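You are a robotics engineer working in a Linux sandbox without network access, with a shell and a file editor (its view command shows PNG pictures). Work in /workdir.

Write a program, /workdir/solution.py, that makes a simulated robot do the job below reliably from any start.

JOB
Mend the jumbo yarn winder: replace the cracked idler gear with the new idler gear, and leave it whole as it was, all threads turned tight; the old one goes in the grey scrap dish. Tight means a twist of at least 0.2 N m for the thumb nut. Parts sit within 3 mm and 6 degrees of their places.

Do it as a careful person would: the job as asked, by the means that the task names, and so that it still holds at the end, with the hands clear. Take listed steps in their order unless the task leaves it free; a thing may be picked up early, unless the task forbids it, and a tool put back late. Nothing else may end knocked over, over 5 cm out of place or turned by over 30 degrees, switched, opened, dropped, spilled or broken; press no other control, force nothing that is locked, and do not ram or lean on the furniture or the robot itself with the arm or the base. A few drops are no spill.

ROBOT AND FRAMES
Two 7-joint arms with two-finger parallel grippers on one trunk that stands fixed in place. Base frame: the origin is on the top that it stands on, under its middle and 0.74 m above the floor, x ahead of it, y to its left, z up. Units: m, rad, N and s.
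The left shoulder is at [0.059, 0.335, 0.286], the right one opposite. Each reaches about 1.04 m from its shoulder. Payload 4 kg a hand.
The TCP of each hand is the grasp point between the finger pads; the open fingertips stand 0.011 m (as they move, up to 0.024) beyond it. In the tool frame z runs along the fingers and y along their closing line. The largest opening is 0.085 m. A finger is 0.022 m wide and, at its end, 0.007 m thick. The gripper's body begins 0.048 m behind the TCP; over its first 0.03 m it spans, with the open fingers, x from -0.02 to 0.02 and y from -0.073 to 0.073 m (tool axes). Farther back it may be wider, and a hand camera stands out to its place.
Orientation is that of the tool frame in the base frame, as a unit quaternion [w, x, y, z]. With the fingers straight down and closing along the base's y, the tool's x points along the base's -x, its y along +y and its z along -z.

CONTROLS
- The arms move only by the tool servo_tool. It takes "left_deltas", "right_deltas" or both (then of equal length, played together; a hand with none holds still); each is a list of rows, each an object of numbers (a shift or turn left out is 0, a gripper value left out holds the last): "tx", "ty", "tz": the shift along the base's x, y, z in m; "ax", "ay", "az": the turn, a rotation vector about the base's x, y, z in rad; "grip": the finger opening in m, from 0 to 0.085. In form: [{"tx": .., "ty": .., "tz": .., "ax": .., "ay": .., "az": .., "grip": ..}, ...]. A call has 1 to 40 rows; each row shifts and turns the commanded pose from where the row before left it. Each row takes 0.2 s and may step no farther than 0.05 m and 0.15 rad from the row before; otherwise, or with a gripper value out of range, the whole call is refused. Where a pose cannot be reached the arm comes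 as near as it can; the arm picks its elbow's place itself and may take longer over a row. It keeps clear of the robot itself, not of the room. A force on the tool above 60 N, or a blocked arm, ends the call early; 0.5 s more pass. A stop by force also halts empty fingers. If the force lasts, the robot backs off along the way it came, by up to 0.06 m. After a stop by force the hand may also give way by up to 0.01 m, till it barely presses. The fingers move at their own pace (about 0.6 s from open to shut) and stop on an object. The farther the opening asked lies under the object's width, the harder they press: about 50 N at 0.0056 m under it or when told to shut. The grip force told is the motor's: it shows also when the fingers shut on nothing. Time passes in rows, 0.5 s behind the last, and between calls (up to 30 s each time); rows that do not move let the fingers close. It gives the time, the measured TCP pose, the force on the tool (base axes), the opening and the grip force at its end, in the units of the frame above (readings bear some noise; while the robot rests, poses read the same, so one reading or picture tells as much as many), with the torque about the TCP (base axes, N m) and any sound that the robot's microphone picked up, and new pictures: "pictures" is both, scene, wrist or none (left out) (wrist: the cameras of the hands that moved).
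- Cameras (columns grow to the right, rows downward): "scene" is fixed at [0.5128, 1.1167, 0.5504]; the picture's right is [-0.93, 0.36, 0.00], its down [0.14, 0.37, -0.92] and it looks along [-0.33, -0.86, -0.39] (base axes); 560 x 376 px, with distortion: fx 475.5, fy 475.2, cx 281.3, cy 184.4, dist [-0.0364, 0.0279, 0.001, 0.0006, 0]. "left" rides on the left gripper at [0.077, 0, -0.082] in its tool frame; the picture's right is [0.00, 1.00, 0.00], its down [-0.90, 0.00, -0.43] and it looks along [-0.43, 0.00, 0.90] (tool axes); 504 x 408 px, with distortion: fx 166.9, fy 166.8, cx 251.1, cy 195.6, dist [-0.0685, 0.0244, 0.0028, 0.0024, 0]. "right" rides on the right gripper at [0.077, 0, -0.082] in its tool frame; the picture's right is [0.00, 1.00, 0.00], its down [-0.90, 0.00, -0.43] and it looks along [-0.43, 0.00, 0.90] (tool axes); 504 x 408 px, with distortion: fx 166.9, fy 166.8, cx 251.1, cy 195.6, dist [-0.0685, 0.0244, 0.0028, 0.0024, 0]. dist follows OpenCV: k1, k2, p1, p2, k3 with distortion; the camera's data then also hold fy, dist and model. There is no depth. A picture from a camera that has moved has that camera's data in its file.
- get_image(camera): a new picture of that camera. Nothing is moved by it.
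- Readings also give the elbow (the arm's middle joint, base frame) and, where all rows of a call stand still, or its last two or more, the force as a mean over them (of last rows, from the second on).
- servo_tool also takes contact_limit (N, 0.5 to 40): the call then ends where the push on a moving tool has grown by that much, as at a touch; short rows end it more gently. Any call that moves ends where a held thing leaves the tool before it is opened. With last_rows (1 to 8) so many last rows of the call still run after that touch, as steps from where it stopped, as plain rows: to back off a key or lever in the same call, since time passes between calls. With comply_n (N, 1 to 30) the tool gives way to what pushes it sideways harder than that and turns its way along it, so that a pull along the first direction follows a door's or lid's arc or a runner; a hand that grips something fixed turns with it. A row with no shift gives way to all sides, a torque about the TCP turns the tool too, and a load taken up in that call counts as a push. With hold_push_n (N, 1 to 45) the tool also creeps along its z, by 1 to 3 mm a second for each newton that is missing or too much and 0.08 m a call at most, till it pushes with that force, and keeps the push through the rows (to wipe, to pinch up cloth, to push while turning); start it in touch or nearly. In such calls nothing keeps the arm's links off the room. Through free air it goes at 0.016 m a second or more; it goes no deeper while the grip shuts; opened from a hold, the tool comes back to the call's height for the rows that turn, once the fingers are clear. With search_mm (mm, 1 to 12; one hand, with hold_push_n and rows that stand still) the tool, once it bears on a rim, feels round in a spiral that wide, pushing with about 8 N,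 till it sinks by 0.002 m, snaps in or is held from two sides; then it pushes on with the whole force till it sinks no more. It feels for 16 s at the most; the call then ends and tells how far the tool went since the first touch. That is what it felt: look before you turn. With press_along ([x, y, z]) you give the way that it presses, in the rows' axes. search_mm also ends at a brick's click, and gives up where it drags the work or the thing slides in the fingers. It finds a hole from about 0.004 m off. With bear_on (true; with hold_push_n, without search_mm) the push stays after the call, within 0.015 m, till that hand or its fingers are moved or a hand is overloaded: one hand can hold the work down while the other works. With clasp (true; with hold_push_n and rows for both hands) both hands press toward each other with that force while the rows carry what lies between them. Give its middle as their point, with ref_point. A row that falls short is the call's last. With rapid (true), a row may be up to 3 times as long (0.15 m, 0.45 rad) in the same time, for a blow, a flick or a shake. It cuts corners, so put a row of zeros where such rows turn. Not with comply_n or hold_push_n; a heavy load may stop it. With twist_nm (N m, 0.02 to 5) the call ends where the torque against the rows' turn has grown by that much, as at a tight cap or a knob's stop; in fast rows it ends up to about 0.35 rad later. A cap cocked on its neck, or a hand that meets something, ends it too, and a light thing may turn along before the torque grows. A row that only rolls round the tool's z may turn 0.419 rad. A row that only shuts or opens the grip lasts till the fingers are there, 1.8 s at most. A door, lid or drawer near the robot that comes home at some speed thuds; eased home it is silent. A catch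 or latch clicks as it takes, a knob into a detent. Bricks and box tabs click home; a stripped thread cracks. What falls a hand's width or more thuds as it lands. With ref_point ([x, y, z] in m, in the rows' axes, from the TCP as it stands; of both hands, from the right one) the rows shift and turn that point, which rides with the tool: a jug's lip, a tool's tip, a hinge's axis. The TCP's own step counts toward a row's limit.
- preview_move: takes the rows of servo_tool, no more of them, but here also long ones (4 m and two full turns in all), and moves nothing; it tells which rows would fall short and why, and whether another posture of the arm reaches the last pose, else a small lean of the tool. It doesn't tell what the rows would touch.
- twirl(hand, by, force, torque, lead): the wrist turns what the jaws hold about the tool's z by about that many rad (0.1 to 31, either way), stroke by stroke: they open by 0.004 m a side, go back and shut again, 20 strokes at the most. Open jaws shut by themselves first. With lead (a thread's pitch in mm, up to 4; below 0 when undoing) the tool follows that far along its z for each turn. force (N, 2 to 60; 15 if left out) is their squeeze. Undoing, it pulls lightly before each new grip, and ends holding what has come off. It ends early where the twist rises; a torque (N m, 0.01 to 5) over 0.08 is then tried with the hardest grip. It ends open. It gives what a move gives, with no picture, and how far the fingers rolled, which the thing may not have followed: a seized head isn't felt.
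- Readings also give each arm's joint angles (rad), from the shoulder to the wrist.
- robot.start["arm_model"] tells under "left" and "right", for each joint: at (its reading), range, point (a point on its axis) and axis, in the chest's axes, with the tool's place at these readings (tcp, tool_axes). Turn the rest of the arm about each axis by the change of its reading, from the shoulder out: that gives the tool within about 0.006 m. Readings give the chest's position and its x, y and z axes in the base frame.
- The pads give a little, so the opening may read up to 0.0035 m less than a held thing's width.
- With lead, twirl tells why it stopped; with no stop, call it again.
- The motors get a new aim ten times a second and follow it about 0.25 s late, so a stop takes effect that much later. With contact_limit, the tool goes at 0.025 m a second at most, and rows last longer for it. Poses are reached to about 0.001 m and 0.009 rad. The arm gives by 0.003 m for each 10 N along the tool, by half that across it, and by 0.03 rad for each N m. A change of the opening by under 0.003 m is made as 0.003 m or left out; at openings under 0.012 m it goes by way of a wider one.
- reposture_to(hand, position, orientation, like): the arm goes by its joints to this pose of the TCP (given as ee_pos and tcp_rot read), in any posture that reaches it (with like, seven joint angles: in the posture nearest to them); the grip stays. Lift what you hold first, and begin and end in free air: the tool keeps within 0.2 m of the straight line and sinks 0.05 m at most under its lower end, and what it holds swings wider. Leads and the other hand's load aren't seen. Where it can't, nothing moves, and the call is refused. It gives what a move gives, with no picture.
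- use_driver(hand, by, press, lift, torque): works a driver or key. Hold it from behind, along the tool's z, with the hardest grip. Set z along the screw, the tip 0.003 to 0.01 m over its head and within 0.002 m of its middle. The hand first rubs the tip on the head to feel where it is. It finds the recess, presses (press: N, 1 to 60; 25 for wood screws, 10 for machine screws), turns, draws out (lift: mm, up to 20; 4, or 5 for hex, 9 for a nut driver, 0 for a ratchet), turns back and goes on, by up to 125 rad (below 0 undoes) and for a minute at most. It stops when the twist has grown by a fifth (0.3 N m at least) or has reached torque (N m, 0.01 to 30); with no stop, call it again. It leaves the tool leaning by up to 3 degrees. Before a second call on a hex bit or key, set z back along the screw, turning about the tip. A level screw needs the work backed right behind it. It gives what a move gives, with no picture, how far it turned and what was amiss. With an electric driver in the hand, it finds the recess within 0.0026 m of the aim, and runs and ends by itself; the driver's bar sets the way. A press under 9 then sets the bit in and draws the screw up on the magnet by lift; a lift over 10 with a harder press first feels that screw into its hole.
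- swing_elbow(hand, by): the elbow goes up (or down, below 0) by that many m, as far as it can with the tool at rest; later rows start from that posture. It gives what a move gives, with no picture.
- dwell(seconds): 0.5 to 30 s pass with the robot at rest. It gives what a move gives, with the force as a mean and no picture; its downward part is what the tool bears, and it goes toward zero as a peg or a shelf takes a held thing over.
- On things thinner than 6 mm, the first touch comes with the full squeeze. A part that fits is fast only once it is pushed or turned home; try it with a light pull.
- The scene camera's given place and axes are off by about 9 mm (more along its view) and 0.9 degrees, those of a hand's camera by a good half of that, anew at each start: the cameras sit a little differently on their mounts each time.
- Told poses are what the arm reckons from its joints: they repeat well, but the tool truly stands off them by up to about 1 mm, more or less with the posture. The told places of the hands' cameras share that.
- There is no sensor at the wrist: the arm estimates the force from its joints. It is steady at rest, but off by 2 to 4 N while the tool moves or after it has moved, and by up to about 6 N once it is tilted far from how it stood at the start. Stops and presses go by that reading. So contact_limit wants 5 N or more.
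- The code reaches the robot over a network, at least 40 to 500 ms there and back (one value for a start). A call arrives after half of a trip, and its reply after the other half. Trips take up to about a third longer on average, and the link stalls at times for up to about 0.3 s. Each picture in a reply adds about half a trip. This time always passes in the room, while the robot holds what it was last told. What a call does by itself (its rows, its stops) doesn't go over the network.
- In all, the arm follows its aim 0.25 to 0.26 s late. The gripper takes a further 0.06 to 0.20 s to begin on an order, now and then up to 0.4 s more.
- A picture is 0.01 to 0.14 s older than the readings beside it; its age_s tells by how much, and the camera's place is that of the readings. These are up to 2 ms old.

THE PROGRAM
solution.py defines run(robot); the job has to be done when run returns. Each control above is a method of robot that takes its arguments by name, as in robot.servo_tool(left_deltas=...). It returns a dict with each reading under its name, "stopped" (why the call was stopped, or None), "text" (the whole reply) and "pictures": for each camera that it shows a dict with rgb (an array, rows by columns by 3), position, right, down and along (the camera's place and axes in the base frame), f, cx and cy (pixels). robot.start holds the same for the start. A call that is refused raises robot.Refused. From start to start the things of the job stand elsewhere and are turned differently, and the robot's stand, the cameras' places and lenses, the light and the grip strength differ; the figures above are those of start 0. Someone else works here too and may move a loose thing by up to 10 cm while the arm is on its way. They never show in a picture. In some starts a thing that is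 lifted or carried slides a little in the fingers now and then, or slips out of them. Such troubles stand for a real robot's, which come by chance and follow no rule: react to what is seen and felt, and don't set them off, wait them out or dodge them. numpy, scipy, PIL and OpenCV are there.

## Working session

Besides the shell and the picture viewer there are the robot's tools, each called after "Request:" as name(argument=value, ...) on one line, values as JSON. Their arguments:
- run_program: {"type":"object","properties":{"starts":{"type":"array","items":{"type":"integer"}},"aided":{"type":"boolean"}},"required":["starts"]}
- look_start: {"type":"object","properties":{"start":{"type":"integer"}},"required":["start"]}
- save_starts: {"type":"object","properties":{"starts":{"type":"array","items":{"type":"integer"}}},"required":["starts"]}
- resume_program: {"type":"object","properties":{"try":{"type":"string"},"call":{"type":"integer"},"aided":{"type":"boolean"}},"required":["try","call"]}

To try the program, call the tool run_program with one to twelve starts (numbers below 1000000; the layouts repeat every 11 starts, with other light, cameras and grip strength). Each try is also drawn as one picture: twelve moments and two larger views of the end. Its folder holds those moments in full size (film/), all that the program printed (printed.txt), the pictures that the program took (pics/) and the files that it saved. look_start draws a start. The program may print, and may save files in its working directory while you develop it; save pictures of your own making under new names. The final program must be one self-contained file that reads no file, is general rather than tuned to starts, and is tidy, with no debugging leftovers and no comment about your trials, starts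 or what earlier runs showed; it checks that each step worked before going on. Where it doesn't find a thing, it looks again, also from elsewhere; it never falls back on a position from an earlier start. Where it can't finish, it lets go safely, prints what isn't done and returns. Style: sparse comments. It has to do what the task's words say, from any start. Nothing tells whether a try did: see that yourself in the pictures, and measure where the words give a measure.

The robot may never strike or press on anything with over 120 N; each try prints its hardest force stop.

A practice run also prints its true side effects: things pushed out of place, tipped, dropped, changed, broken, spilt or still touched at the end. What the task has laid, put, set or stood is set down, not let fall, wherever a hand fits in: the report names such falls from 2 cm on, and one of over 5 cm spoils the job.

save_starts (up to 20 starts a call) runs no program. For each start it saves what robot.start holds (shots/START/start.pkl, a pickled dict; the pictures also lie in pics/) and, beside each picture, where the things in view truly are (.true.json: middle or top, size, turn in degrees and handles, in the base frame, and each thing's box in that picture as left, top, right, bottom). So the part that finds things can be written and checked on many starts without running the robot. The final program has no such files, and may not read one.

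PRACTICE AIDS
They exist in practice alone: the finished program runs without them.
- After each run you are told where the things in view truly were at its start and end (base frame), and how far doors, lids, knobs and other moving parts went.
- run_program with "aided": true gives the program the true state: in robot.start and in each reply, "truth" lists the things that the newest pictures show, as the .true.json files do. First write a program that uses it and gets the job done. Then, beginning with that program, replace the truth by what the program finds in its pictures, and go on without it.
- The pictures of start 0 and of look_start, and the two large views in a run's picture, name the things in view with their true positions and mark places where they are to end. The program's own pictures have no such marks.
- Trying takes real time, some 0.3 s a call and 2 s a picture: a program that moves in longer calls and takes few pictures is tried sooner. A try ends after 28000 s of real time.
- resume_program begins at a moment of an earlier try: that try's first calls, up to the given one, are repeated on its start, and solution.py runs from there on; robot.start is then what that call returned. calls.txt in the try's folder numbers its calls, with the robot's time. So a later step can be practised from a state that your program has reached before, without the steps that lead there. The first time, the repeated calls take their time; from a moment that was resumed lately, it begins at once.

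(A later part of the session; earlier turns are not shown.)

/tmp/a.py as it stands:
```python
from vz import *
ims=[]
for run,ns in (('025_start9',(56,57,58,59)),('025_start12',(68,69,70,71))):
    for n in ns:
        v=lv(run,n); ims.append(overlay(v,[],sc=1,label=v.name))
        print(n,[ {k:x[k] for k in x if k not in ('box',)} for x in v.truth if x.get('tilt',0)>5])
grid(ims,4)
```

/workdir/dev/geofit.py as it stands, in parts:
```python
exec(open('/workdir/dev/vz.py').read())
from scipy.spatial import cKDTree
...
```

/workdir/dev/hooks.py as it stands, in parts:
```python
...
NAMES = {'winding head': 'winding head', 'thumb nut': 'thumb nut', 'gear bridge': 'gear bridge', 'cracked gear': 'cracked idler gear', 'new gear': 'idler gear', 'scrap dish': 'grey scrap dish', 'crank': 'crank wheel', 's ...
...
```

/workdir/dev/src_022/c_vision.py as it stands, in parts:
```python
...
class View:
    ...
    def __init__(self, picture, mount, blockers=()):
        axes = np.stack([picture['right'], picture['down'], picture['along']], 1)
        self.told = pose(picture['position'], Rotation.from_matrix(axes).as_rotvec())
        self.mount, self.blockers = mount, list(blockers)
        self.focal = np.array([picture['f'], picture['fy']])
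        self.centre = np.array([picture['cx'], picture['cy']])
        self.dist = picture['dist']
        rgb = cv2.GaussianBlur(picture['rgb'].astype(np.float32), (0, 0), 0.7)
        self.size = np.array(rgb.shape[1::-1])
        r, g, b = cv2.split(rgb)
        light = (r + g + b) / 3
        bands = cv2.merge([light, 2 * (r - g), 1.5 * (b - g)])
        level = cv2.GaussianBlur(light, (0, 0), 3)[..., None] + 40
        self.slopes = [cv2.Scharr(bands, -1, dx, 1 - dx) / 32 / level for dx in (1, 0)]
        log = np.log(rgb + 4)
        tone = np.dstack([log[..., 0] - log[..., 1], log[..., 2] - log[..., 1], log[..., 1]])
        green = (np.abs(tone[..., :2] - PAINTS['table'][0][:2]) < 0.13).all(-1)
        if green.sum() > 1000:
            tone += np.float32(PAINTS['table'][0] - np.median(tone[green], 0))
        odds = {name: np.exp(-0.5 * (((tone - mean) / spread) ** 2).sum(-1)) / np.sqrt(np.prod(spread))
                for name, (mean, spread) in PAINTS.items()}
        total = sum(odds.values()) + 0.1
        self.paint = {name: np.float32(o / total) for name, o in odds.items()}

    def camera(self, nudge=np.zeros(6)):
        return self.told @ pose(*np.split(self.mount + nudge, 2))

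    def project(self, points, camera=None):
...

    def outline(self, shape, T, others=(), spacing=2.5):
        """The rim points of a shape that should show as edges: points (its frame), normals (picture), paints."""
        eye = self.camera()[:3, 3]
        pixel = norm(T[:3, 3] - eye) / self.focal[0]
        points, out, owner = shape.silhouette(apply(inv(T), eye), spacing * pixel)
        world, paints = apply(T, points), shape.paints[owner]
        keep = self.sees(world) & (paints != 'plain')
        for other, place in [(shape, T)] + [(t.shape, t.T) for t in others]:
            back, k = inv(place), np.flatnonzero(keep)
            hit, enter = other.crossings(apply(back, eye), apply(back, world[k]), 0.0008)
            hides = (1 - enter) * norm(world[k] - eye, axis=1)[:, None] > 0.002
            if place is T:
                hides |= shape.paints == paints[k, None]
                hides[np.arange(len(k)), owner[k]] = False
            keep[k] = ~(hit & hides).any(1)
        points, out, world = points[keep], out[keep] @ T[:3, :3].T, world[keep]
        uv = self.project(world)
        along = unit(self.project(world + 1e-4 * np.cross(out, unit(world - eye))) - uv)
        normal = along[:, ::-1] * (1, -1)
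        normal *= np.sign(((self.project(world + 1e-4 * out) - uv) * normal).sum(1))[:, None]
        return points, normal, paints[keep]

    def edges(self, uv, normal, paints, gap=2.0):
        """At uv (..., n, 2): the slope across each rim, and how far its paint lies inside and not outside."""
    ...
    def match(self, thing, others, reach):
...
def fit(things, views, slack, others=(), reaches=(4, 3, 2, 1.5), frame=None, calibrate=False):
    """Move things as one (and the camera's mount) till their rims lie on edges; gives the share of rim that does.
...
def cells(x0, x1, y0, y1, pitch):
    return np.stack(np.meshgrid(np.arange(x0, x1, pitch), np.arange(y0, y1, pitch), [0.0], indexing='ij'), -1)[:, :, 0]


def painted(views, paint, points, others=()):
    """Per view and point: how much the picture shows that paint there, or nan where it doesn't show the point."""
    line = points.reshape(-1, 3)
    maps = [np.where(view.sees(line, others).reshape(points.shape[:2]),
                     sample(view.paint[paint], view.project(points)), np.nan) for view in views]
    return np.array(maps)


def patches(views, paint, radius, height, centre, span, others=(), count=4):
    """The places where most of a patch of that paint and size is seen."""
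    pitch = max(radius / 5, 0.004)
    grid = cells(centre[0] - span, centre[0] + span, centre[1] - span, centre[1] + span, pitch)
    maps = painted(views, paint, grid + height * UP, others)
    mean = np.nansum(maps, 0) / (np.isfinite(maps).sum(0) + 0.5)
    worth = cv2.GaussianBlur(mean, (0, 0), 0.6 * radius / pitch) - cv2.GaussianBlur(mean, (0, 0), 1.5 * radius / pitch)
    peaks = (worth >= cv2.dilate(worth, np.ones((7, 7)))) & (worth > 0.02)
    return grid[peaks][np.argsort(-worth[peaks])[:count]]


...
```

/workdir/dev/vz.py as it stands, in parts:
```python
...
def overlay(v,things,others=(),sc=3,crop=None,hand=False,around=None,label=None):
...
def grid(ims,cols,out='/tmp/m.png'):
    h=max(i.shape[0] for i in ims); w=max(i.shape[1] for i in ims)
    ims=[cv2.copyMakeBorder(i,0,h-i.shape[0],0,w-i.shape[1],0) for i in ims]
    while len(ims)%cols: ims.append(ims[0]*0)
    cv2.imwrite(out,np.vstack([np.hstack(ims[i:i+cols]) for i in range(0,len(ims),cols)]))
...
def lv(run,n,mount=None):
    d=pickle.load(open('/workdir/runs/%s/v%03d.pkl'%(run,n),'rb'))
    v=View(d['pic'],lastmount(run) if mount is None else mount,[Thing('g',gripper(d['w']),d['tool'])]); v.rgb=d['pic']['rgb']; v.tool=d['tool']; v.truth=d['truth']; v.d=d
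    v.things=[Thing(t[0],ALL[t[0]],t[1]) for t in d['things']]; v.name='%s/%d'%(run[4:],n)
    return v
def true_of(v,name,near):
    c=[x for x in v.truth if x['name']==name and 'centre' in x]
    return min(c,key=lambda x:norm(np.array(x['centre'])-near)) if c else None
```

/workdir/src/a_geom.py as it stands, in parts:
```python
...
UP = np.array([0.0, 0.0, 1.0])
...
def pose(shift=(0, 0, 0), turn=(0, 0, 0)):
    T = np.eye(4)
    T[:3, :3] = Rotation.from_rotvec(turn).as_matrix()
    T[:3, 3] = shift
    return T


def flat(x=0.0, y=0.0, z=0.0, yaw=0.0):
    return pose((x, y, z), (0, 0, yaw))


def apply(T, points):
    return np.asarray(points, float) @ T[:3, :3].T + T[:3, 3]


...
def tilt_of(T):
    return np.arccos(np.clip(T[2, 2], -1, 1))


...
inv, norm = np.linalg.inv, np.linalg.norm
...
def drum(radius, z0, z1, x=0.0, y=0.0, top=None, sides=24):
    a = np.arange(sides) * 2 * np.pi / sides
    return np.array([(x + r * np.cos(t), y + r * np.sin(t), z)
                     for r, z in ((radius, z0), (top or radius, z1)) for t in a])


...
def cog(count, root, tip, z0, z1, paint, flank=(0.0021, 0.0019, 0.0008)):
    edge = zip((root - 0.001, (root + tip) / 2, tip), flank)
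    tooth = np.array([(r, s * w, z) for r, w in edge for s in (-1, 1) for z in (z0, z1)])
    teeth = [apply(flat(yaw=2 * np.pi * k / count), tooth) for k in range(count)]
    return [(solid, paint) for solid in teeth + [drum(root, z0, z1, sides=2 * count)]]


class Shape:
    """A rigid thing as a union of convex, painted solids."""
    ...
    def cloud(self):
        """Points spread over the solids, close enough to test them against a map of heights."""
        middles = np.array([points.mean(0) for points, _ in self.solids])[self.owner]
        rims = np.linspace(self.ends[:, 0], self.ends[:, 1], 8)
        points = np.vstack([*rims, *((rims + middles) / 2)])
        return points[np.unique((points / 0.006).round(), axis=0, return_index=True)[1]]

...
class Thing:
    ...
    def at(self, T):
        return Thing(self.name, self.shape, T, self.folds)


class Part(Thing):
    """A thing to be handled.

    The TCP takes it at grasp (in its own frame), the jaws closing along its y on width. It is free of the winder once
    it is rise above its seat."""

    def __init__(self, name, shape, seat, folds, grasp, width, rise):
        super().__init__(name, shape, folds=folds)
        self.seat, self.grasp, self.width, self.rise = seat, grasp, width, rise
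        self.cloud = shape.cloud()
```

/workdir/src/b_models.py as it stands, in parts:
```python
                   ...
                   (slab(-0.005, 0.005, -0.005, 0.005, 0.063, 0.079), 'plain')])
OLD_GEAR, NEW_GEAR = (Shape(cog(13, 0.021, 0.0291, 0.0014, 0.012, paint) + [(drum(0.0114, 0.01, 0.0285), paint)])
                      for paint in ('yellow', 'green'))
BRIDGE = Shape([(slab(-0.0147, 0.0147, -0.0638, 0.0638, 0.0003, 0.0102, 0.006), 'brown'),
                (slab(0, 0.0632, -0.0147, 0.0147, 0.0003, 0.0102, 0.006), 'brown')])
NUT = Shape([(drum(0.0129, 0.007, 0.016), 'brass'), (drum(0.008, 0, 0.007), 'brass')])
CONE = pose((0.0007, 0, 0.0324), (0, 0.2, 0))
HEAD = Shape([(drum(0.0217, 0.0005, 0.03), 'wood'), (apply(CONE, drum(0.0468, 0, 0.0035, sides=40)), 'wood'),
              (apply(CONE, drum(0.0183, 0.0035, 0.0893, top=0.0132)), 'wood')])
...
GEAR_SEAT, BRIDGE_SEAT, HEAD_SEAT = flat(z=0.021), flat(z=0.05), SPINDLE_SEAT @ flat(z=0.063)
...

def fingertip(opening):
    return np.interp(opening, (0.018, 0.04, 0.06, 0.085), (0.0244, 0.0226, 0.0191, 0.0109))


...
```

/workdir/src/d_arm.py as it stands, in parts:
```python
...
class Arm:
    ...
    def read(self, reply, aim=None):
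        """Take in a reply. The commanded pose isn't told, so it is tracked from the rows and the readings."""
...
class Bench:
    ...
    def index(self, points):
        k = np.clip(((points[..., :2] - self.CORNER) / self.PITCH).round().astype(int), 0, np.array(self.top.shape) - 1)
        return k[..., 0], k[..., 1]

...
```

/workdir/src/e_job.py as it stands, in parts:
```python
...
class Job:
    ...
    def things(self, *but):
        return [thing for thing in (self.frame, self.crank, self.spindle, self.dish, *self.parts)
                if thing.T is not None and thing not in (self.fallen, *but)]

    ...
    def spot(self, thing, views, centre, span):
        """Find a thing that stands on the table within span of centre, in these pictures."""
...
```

View /tmp/m.png

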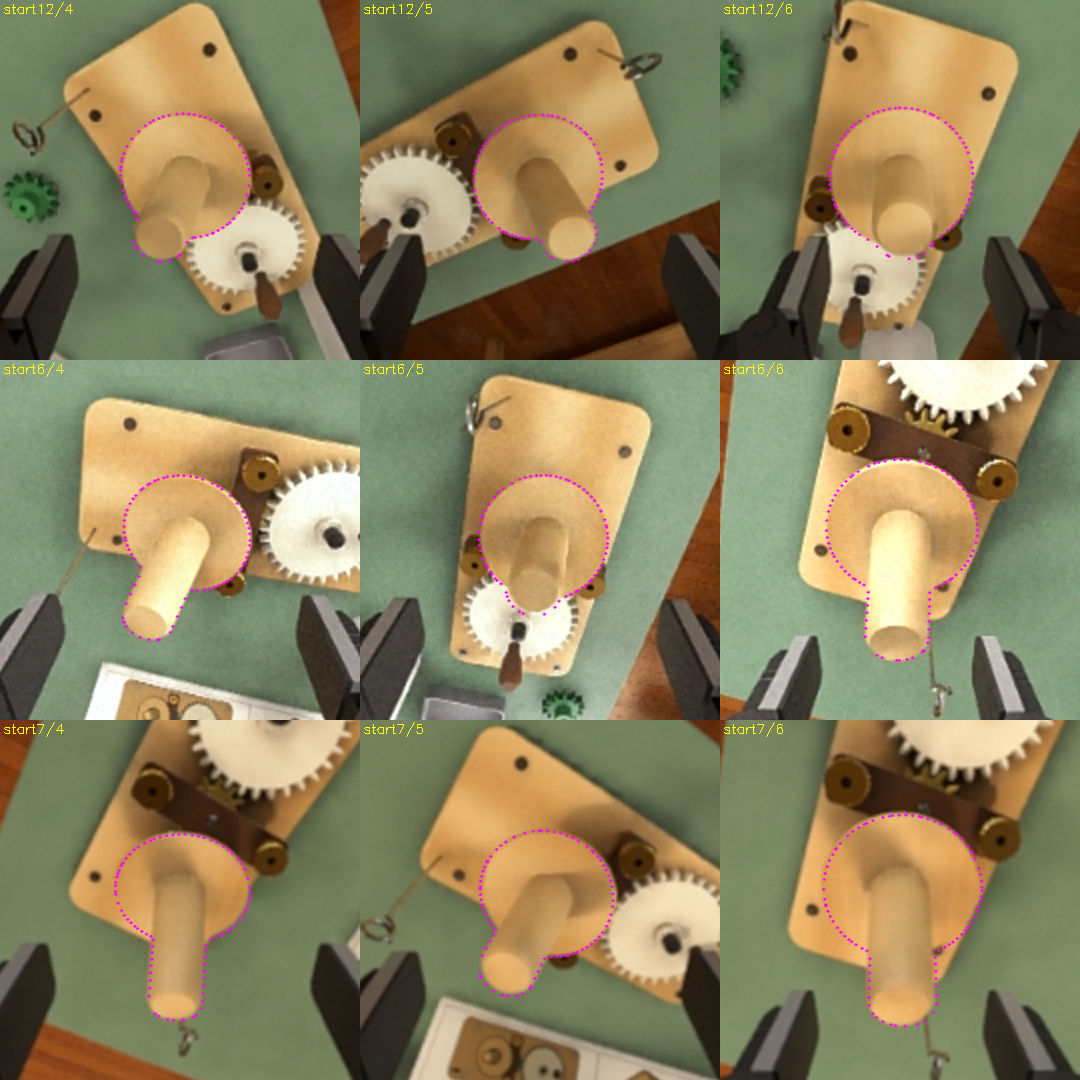

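```bash
cd /workdir && echo $PYTHONPATH; cat > dev/py <<'E'
#!/bin/bash
cd /workdir; PYTHONPATH=$PYTHONPATH:/workdir/dev exec python3 "$@"
E
chmod +x dev/py; dev/py /tmp/a.py
```

```text
56 [{'name': 'winding head', 'centre': [-0.016, 0.728, 0.039], 'size': [0.092, 0.094, 0.123], 'yaw': -100.0, 'tilt': 99, 'foot_top_z': [-0.024, 0.102]}]
57 [{'name': 'winding head', 'centre': [-0.016, 0.728, 0.039], 'size': [0.092, 0.094, 0.123], 'yaw': -100.0, 'tilt': 99, 'foot_top_z': [-0.024, 0.102]}]
58 [{'name': 'winding head', 'centre': [-0.016, 0.728, 0.039], 'size': [0.092, 0.094, 0.123], 'yaw': -100.0, 'tilt': 99, 'foot_top_z': [-0.024, 0.102]}]
59 [{'name': 'winding head', 'centre': [-0.016, 0.728, 0.039], 'size': [0.092, 0.094, 0.123], 'yaw': -100.0, 'tilt': 99, 'foot_top_z': [-0.024, 0.102]}]
68 [{'name': 'thumb nut', 'centre': [0.462, -0.39, 0.008], 'size': [0.027, 0.027, 0.016], 'yaw': -84.0, 'tilt': 180, 'foot_top_z': [0.0, 0.016]}]
69 [{'name': 'thumb nut', 'centre': [0.462, -0.39, 0.008], 'size': [0.027, 0.027, 0.016], 'yaw': -84.0, 'tilt': 180, 'foot_top_z': [0.0, 0.016]}]
70 [{'name': 'thumb nut', 'centre': [0.462, -0.39, 0.008], 'size': [0.027, 0.027, 0.016], 'yaw': -84.0, 'tilt': 180, 'foot_top_z': [0.0, 0.016]}]
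71 [{'name': 'thumb nut', 'centre': [0.462, -0.39, 0.008], 'size': [0.027, 0.027, 0.016], 'yaw': -84.0, 'tilt': 180, 'foot_top_z': [0.0, 0.016]}]
```

View /tmp/m.png

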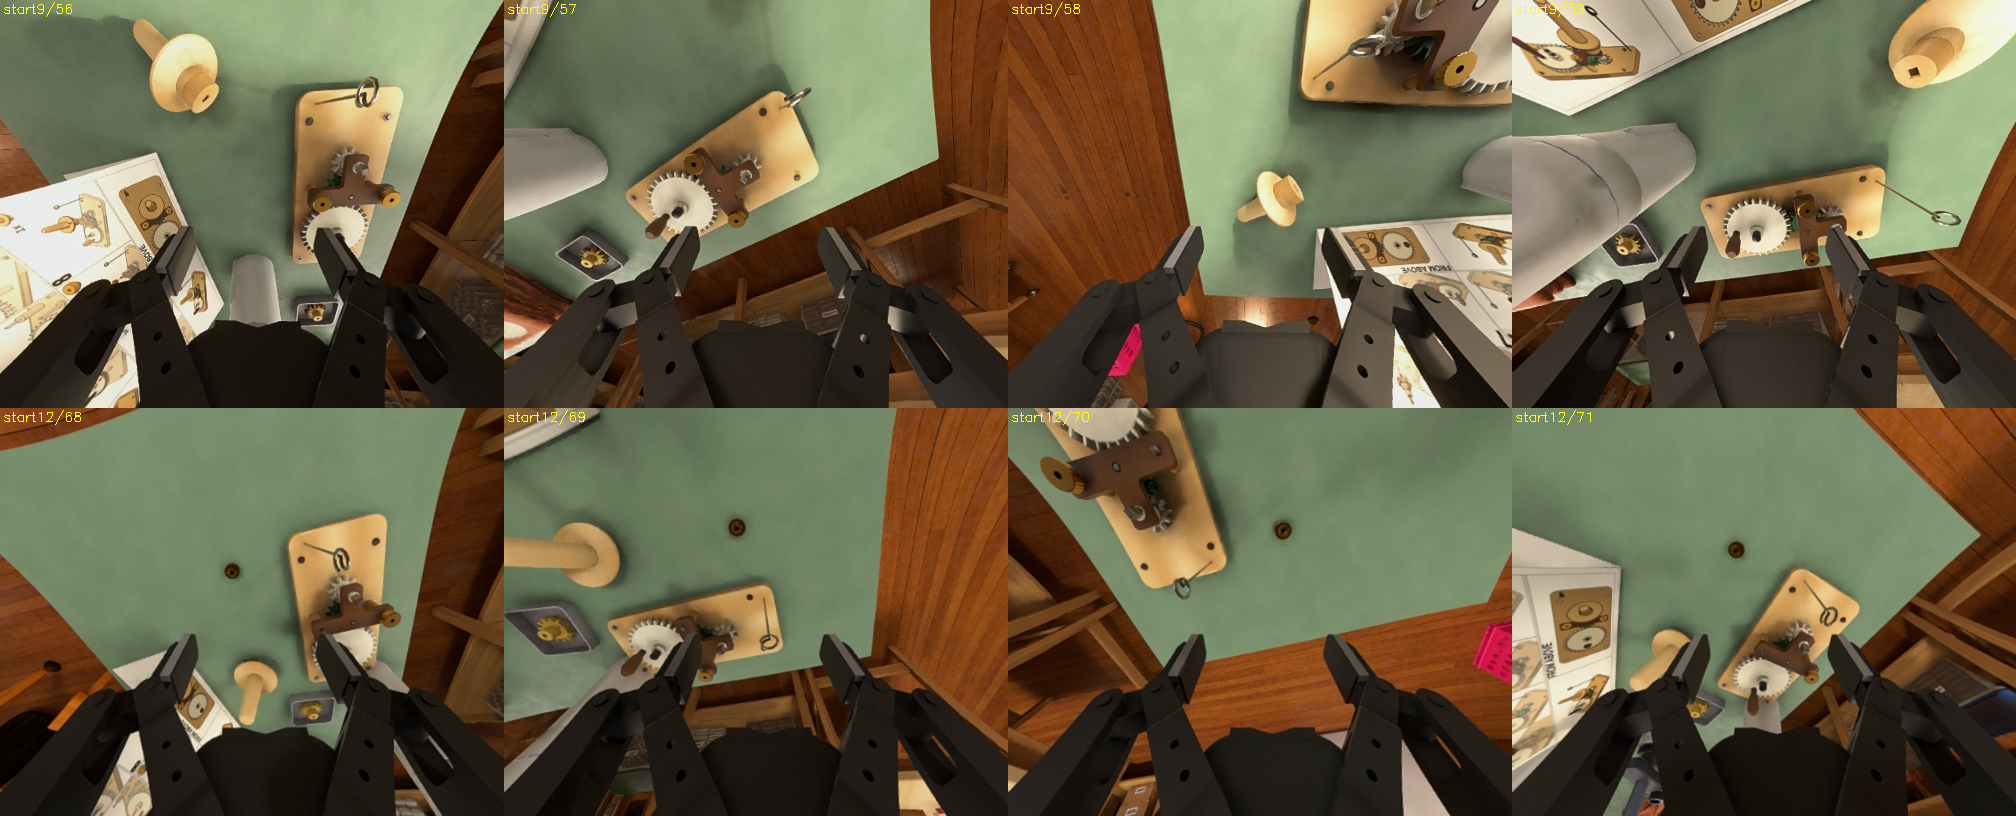

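```bash
cd /workdir && cat > /tmp/a.py <<'E'
from vz import *
ims=[]
for run,ns in (('025_start12',(68,70,71,72,73,74,75,77,78,79)),('025_start12',(63,64,65,66,58))):
    for n in ns:
        v=lv(run,n)
        c=[x for x in v.truth if x['name']=='thumb nut']
        if not c: continue
        x=max(c,key=lambda x:(x['tilt'],-x['centre'][2]))
        uv=v.project(np.array([x['centre']]))[0].astype(int); uv=np.clip(uv,36,v.size-36)
        ims.append(overlay(v,[],sc=4,crop=(uv[0]-36,uv[1]-36,uv[0]+36,uv[1]+36),label=v.name+' t%d'%x['tilt']))
grid(ims,5)
E
dev/py /tmp/a.py; grep -h -E '^ *[0-9.]+ c[0-9]+ +drift' runs/025_*/log.txt | awk '{print $4}' | sort -n | uniq -c | tr '\n' ';'; grep -n -E 'OFF.*held' runs/02[3-5]_*/log.txt | cut -c1-200
```

```text
      2 0.0;     27 0.1;     26 0.2;     11 0.3;      6 0.4;      6 0.5;      3 0.6;      2 0.7;      1 0.9;      1 1.0;      1 1.7;      2 1.8;      2 2.0;      1 2.4;runs/024_start12/log.txt:461: 468.5 c172       # OFF cracked gear held [-2.2  0.1 -1.6] tool [-0.9 -1.9  1.7] tilt 9 believed 9 v26
runs/024_start12/log.txt:469: 468.5 c173       # OFF cracked gear held [-2.9 -0.8 -1.3] tool [-2.1 -2.   1.6] tilt 9 believed 9 v27
runs/024_start6/log.txt:434: 368.9 c158         # OFF cracked gear held [-2.1 -0.2 -1.6] tool [0.2 2.1 1.6] tilt 0 believed 0 v25
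runs/024_start7/log.txt:432: 370.1 c156         # OFF cracked gear held [-2.5  0.4 -0.6] tool [-0.4  2.5  0.6] tilt 0 believed 0 v25
runs/024_start8/log.txt:442: 374.7 c160       # OFF cracked gear held [-1.5  0.2 -8.2] tool [0.2 1.6 8.2] tilt 0 believed 0 v26
runs/024_start8/log.txt:451: 374.7 c161       # OFF cracked gear held [-1.4  0.8 -1. ] tool [-0.5  1.5  1. ] tilt 0 believed 3 v27
runs/025_start10/log.txt:249: 226.9 c83       # OFF thumb nut held [0.2 0.2 2.8] tool [ 0.   0.3 -2.8] tilt 2 believed 0 v15
runs/025_start10/log.txt:258: 233.3 c85         # OFF thumb nut held [ 2.4 -0.2  2.4] tool [ 2.3 -0.6 -2.4] tilt 1 believed 0 v16
runs/025_start10/log.txt:358: 355.9 c135         # OFF thumb nut held [2.8 0.7 2.3] tool [ 2.8 -0.6 -2.3] tilt 3 believed 0 v19
runs/025_start12/log.txt:335: 351.6 c131       # OFF thumb nut held [ 0.3  1.  -8.6] tool [0.6 0.8 8.6] tilt 0 believed 0 v17
runs/025_start12/log.txt:344: 355.8 c133         # OFF thumb nut held [ 0.6  2.3 -8.3] tool [2.3 0.5 8.3] tilt 0 believed 0 v18
runs/025_start12/log.txt:447: 417.8 c161       # OFF cracked gear held [-2.6  0.2 -3.7] tool [-0.7 -2.5  3.8] tilt 8 believed 9 v26
runs/025_start12/log.txt:602: 497.9 c200           # OFF new gear held [-0.3  0.9 -5.1] tool [-0.7 -0.5  5.1] tilt 0 believed 0 v41
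runs/025_start12/log.txt:618: 509.8 c204           # OFF new gear held [ 0.2  0.8 -4.5] tool [-0.2 -0.7  4.5] tilt 6 believed 1 v42
runs/025_start12/log.txt:634: 515.8 c208           # OFF new gear held [-1.4  2.3 -3.9] tool [-2.4 -0.8  4. ] tilt 7 believed 0 v43
runs/025_start12/log.txt:650: 521.9 c212           # OFF new gear held [-2.   2.5 -4.6] tool [-3.  -0.6  4.7] tilt 7 believed 0 v44
runs/025_start12/log.txt:681: 533.9 c220           # OFF new gear held [-1.7  2.3 -3.6] tool [-2.6 -0.7  3.7] tilt 9 believed 0 v46
runs/025_start12/log.txt:1105: 872.0 c377           # OFF thumb nut held [-3.   0.7 -0.5] tool [-3.  -0.7  0.4] tilt 180 believed 0 v73
runs/025_start12/log.txt:1117: 879.8 c380           # OFF thumb nut held [ 4.4 -4.  -0.5] tool [-5.9  0.9  0.5] tilt 180 believed 0 v74
runs/025_start13/log.txt:106:  60.2 c22         # OFF winding head held [-0.1 -1.  -2.5] tool [0.7 0.7 2.5] tilt 1 believed 0 v8
runs/025_start13/log.txt:445: 387.7 c160         # OFF cracked gear held [-2.5 -0.8 -1.3] tool [0.8 2.5 1.3] tilt 0 believed 0 v25
runs/025_start13/log.txt:770: 639.9 c287           # OFF thumb nut held [-1.9 -1.1  1.3] tool [ 2.2 -0.2 -1.3] tilt 0 believed 0 v46
runs/025_start14/log.txt:433: 403.5 c156         # OFF cracked gear held [-1.9 -0.2 -1.8] tool [0.2 1.8 1.8] tilt 0 believed 0 v25
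runs/025_start14/log.txt:443: 413.6 c159       # OFF cracked gear held [-1.4  1.1 -2.3] tool [-0.6  1.7  2.3] tilt 0 believed 0 v26
runs/025_start14/log.txt:463: 417.5 c162       # OFF cracked gear held [-1.6  1.6 -2.2] tool [-0.9  2.   2.2] tilt 0 believed 0 v28
runs/025_start14/log.txt:528: 449.1 c177           # OFF new gear held [ 1.1 -1.4 -3.4] tool [ 1.8 -0.2  3.4] tilt 0 believed 0 v34
runs/025_start17/log.txt:450: 427.2 c162       # OFF cracked gear held [-2.2  0.8 -1. ] tool [-0.3  2.1  1.5] tilt 13 believed 13 v27
```

View /tmp/m.png

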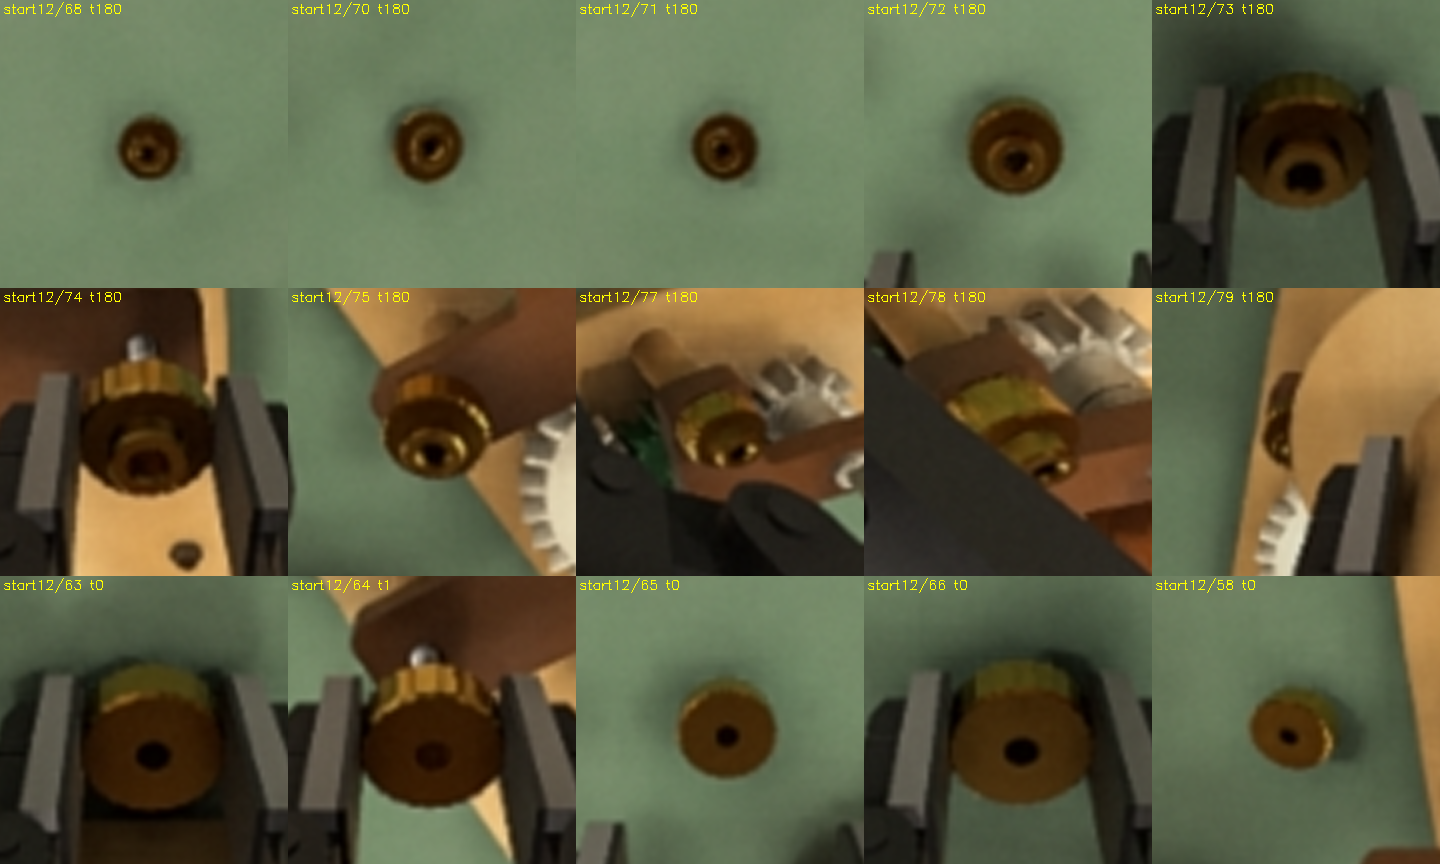

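```bash
cd /workdir && cp -r src dev/src_025 && python3 - <<'E'
import re
def sub(f,a,b,n=1):
    s=open(f).read(); assert a in s,(f,a); open(f,'w').write(s.replace(a,b) if n==0 else s.replace(a,b,n))
g='src/a_geom.py'
sub(g,'''    The TCP takes it at grasp (in its own frame), the jaws closing along its y on width. It is free of the winder once
    it is rise above its seat."""

    def __init__(self, name, shape, seat, folds, grasp, width, rise):
        super().__init__(name, shape, folds=folds)
        self.seat, self.grasp, self.width, self.rise = seat, grasp, width, rise
        self.cloud = shape.cloud()
''','''    Upright, the TCP takes it at grasp (in its own frame), the jaws closing along its y on width. Lying otherwise, it
    is taken across a waist: a frame and the width along its y. It is free of the winder once it is rise above its
    seat. The rough shape leaves out what is too fine to search for."""

    def __init__(self, name, shape, seat, folds, grasp, width, rise, waists, rough=None, is_round=True):
        super().__init__(name, shape, folds=folds)
        self.seat, self.grasp, self.width, self.rise = seat, grasp, width, rise
        self.waists, self.rough, self.is_round = waists, rough or shape, is_round
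        self.cloud = shape.cloud()
        self.middle = self.cloud.mean(0)
        self.size = norm(self.cloud - self.middle, axis=1).max()
''')
m='src/b_models.py'
sub(m,'''OLD_GEAR, NEW_GEAR = (Shape(cog(13, 0.021, 0.0291, 0.0014, 0.012, paint) + [(drum(0.0114, 0.01, 0.0285), paint)])
                      for paint in ('yellow', 'green'))
''','')
sub(m,'''NUT = Shape([(drum(0.0129, 0.007, 0.016), 'brass'), (drum(0.008, 0, 0.007), 'brass')])
''','''NUT = Shape([(drum(0.0129, 0.007, 0.016), 'brass'), (drum(0.008, 0, 0.007), 'brass')]
            + [(drum(0.003, z, z + 0.0002, sides=12), 'hole') for z in (-0.0002, 0.016)])
''')
sub(m,'''def fingertip(opening):''','''def winding_head():
    waists = [(CONE @ flat(z=0.045), 0.032), (CONE @ flat(z=0.07), 0.029), (flat(z=0.014), 0.0434)]
    return Part('winding head', HEAD, HEAD_SEAT, 1, (0.0155, 0, 0.087), 0.0325, 0.016, waists)


def thumb_nut(seat):
    return Part('thumb nut', NUT, seat, 16, (0, 0, 0.0275), 0.027, 0.008, [(flat(z=0.0115), 0.027)])


def gear_bridge():
    waists = [(flat(x, y, 0.005, np.pi / 2 * (y != 0)), 0.03) for x, y in ((0.034, 0), (0, 0.036), (0, -0.036))]
    return Part('gear bridge', BRIDGE, BRIDGE_SEAT, 1, (0.031, 0, 0.0255), 0.03, 0.029, waists, is_round=False)


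def idler_gear(name, paint):
    hub = [(drum(0.0114, 0.01, 0.0285), paint)]
    shape, rough = cog(13, 0.021, 0.0291, 0.0014, 0.012, paint), [(drum(0.026, 0.0014, 0.012), paint)]
    waists = [(flat(z=0.021), 0.0236), (flat(z=0.0067), 0.0575)]
    return Part(name, Shape(shape + hub), GEAR_SEAT, 13, (0, 0, 0.041), 0.0236, 0.038, waists, Shape(rough + hub))


def fingertip(opening):''')
v='src/c_vision.py'
sub(v,'''        self.paint = {name: np.float32(o / total) for name, o in odds.items()}
''','''        self.paint = {name: np.float32(o / total) for name, o in odds.items()}
        self.paint['hole'] = np.clip(1.5 * (1 - (light + 2) / (level[..., 0] - 38)), -0.5, 0.5)
''')
sub(v,'''    def outline(self''','''    def discount(self, paint, things):
        """Let a paint count for less where known things show it."""
        solids = [(apply(thing.T, points), own) for thing in things for points, own in thing.shape.solids]
        mask = np.zeros_like(self.paint[paint])
        for points, own in sorted(solids, key=lambda solid: solid[0][:, 2].max()):
            if (apply(inv(self.camera()), points)[:, 2] > 0.01).all():
                cv2.fillConvexPoly(mask, cv2.convexHull(self.project(points).astype(np.int32)), float(own == paint))
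        self.paint[paint] *= 1 - 0.7 * cv2.dilate(mask, np.ones((3, 3)))

    def outline(self''')
s=open(v).read(); s=s[:s.index('def patches(')]
s+='''def patches(views, paint, radius, heights, centre, span, others=()):
    """The places at these heights where a patch of that paint and size is seen, the plainest first."""
    pitch = max(radius / 5, 0.004)
    grid, worths = cells(centre[0] - span, centre[0] + span, centre[1] - span, centre[1] + span, pitch), []
    for height in heights:
        maps = painted(views, paint, grid + height * UP, others)
        mean = np.nansum(maps, 0) / (np.isfinite(maps).sum(0) + 0.5)
        worths.append(np.subtract(*(cv2.GaussianBlur(mean, (0, 0), blur * radius / pitch) for blur in (0.6, 1.5))))
    worth, grid[..., 2] = np.max(worths, 0), np.array(heights)[np.argmax(worths, 0)]
    peaks = (worth >= cv2.dilate(worth, np.ones((7, 7)))) & (worth > 0.02)
    return grid[peaks][np.argsort(-worth[peaks])]


def ranked(shape, views, guesses, shifts, others, gap):
    """Each guessed pose at its best shift, with how well its rims match there; the best first."""
    found = []
    for T in guesses:
        total, count = np.zeros(len(shifts)), 10.0
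        for view in views:
            points, normal, paints = view.outline(shape, T, others, spacing=1.5 * gap)
            if len(points) > 4:
                uv = view.project(apply(T, points) + shifts[:, None])
                slope, step = view.edges(uv, normal, paints, gap)
                total += (0.7 * step + 0.3 * slope / (slope + 0.04)).sum(1)
                count += len(points)
        found.append((total.max() / count, pose(shifts[total.argmax()]) @ T))
    return sorted(found, key=lambda option: -option[0])


def search(shape, views, guesses, others=(), span=0.012, gap=2.0):
    """The best of the guessed poses, each shifted about on the table, and how well its rims match."""
    shifts = cells(-span, span * 1.01, -span, span * 1.01, span / 4).reshape(-1, 3)
    return max([(0.0, None)] + ranked(shape, views, guesses, shifts, others, gap), key=lambda option: option[0])


def turns(spot, folds, step, rest=np.eye(4)):
    return [flat(*spot[:2], 0, yaw) @ rest for yaw in np.arange(0, 2 * np.pi / folds - 1e-6, step)]


def cube(span, count):
    return np.stack(np.meshgrid(*[np.linspace(-span, span, count)] * 3), -1).reshape(-1, 3)


def tumbles(count):
    """Turns spread evenly over all the ways to lie."""
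    k = np.arange(count) + 0.5
    angles = np.stack([2.399963 * k, np.arccos(1 - 2 * k / count), 2.602581 * k], 1)
    return [pose(turn=turn) for turn in Rotation.from_euler('ZYZ', angles).as_rotvec()]


def any_pose(part, views, spot, others):
    """The pose, however tilted, in which a part near that spot fits the pictures best, and its share of rim."""
    guesses = [pose(spot) @ T @ pose(-part.middle) for T in tumbles(200 if part.is_round else 800)]
    pixel = np.mean([norm(spot - view.told[:3, 3]) / view.focal[0] for view in views])
    gap, axis, best = max(2.0, part.size / 10 / pixel), part.waists[0][0], (0.0, None)
    spins = [axis @ T @ inv(axis) for T in turns((0, 0), part.folds, 1 / part.folds if part.is_round else 7)]
    for _, T in ranked(part.rough, views, guesses, cube(0.004 + 0.35 * part.size, 7), (), gap)[:10]:
        trial = part.at(ranked(part.shape, views, [T @ spin for spin in spins], cube(gap * pixel, 5), (), 2.0)[0][1])
        share = fit([trial], views, (0.01,) * 3 + (0.3,) * 3, others, (gap + 1, gap, 3, 2, 1.5), trial.T @ pose(part.middle))
        best = max(best, (share, trial.T), key=lambda option: option[0])
    return best
'''
open(v,'w').write(s)
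sub('dev/vz.py',"ALL={","PARTS={p.name:p for p in (winding_head(),thumb_nut(flat()),gear_bridge(),idler_gear('cracked gear','yellow'),idler_gear('new gear','green'))}\nOLD_GEAR,NEW_GEAR=PARTS['cracked gear'].shape,PARTS['new gear'].shape\nNAMES={'cracked gear':'cracked idler gear','new gear':'idler gear'}\nALL={")
E
cat > /tmp/a.py <<'E'
from vz import *
ims=[]
_fit=fit
import vz
def f(things,*a,**k):
    b=np.degrees(tilt_of(things[0].T)); r=_fit(things,*a,**k); T=things[0].T
    print('   %.2f tilt %.0f->%.0f low %.1f'%(r,b,np.degrees(tilt_of(T)),1e3*apply(T,things[0].shape.corners)[:,2].min())); return r
vz.fit=f
for run,ns,name,c in (('025_start9',(56,57,58,59),'winding head',(0.1,0.7)),('025_start12',(67,68,69,70),'thumb nut',(0.45,-0.43)),('025_start12',(33,34,35,36),'new gear',(0.36,-0.39))):
    V=[lv(run,n) for n in ns]; part=PARTS[name]; others=V[0].things
    for v in V: v.discount(part.paint,others)
    t=time.time(); sp=patches(V,part.paint,min(part.radius,0.05),np.arange(0.01,0.11,0.015),c,0.3); print(name,part.size,part.middle,sp[:5].round(3),time.time()-t)
    x=true_of(V[0],NAMES.get(name,name),sp[0]); print(x)
    s=min(sp,key=lambda s:norm(s-x['centre']))
    t=time.time(); sh,T=any_pose(part,V,s,others); print(sh,apply(T,(part.shape.corners.max(0)+part.shape.corners.min(0))/2),np.degrees(tilt_of(T)),time.time()-t)
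    ims+=[overlay(v,[part.at(T)],others,around=50) for v in V]
grid(ims,4)
E
dev/py /tmp/a.py
```

```text
winding head 0.07954065524670265 [ 3.44520598e-03 -7.41520741e-05  4.30284164e-02] [[-0.011  0.703  0.025]
 [-0.105  0.533  0.04 ]
 [ 0.207  0.646  0.01 ]
 [ 0.169  0.4    0.055]
 [-0.02   0.4    0.1  ]] 0.04860806465148926
{'name': 'winding head', 'centre': [-0.016, 0.728, 0.039], 'size': [0.092, 0.094, 0.123], 'yaw': -100.0, 'tilt': 99, 'foot_top_z': [-0.024, 0.102]}
   0.91 tilt 98->99 low -0.7
   0.40 tilt 165->169 low -43.0
   0.36 tilt 163->161 low -61.8
   0.36 tilt 88->91 low -21.4
   0.34 tilt 13->6 low 2.1
   0.79 tilt 127->110 low -0.7
   0.36 tilt 141->143 low -43.2
   0.33 tilt 142->150 low -42.8
   0.38 tilt 137->147 low -42.3
   0.39 tilt 147->162 low -44.1
0.9138161119403896 [-0.01614596  0.72705904  0.0390814 ] 99.38999218522635 2.4892525672912598
thumb nut 0.014409668658923874 [2.18958549e-04 9.27208514e-05 1.00768571e-02] [[ 0.462 -0.39   0.01 ]
 [ 0.414 -0.134  0.04 ]
 [ 0.23  -0.246  0.1  ]
 [ 0.15  -0.21   0.04 ]
 [ 0.206 -0.23   0.085]] 0.3320333957672119
{'name': 'thumb nut', 'centre': [0.462, -0.39, 0.008], 'size': [0.027, 0.027, 0.016], 'yaw': -84.0, 'tilt': 180, 'foot_top_z': [0.0, 0.016]}
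   0.96 tilt 174->175 low -2.5
   0.96 tilt 21->13 low -8.9
   0.99 tilt 10->5 low -7.7
   0.96 tilt 170->177 low -1.2
   0.94 tilt 19->3 low -7.5
   0.98 tilt 165->174 low -2.3
   0.98 tilt 17->8 low -9.0
   0.86 tilt 126->128 low -8.4
   0.86 tilt 129->128 low -8.6
   0.97 tilt 15->6 low -8.2
0.9885057471264368 [ 0.46104284 -0.39031747  0.00102763] 5.281070834005632 2.1980667114257812
new gear 0.03082295761868505 [-2.90145617e-04 -4.80901813e-06  1.06534501e-02] [[ 0.398 -0.364  0.01 ]] 0.14418649673461914
{'name': 'idler gear', 'centre': [0.398, -0.363, 0.014], 'size': [0.058, 0.059, 0.028], 'yaw': 138.0, 'tilt': 0, 'foot_top_z': [0.0, 0.028]}
   0.94 tilt 159->174 low -13.5
   0.94 tilt 170->175 low -14.4
   0.90 tilt 152->170 low -14.6
   0.94 tilt 13->5 low 0.9
   0.92 tilt 31->14 low -3.0
   0.94 tilt 6->5 low 0.7
   0.92 tilt 156->171 low -13.9
   0.91 tilt 165->171 low -13.5
   0.90 tilt 17->4 low 1.6
   0.92 tilt 144->169 low -14.7
0.9376535191830602 [ 0.3981091  -0.3627226   0.01659195] 4.709190600896288 3.122307062149048
```

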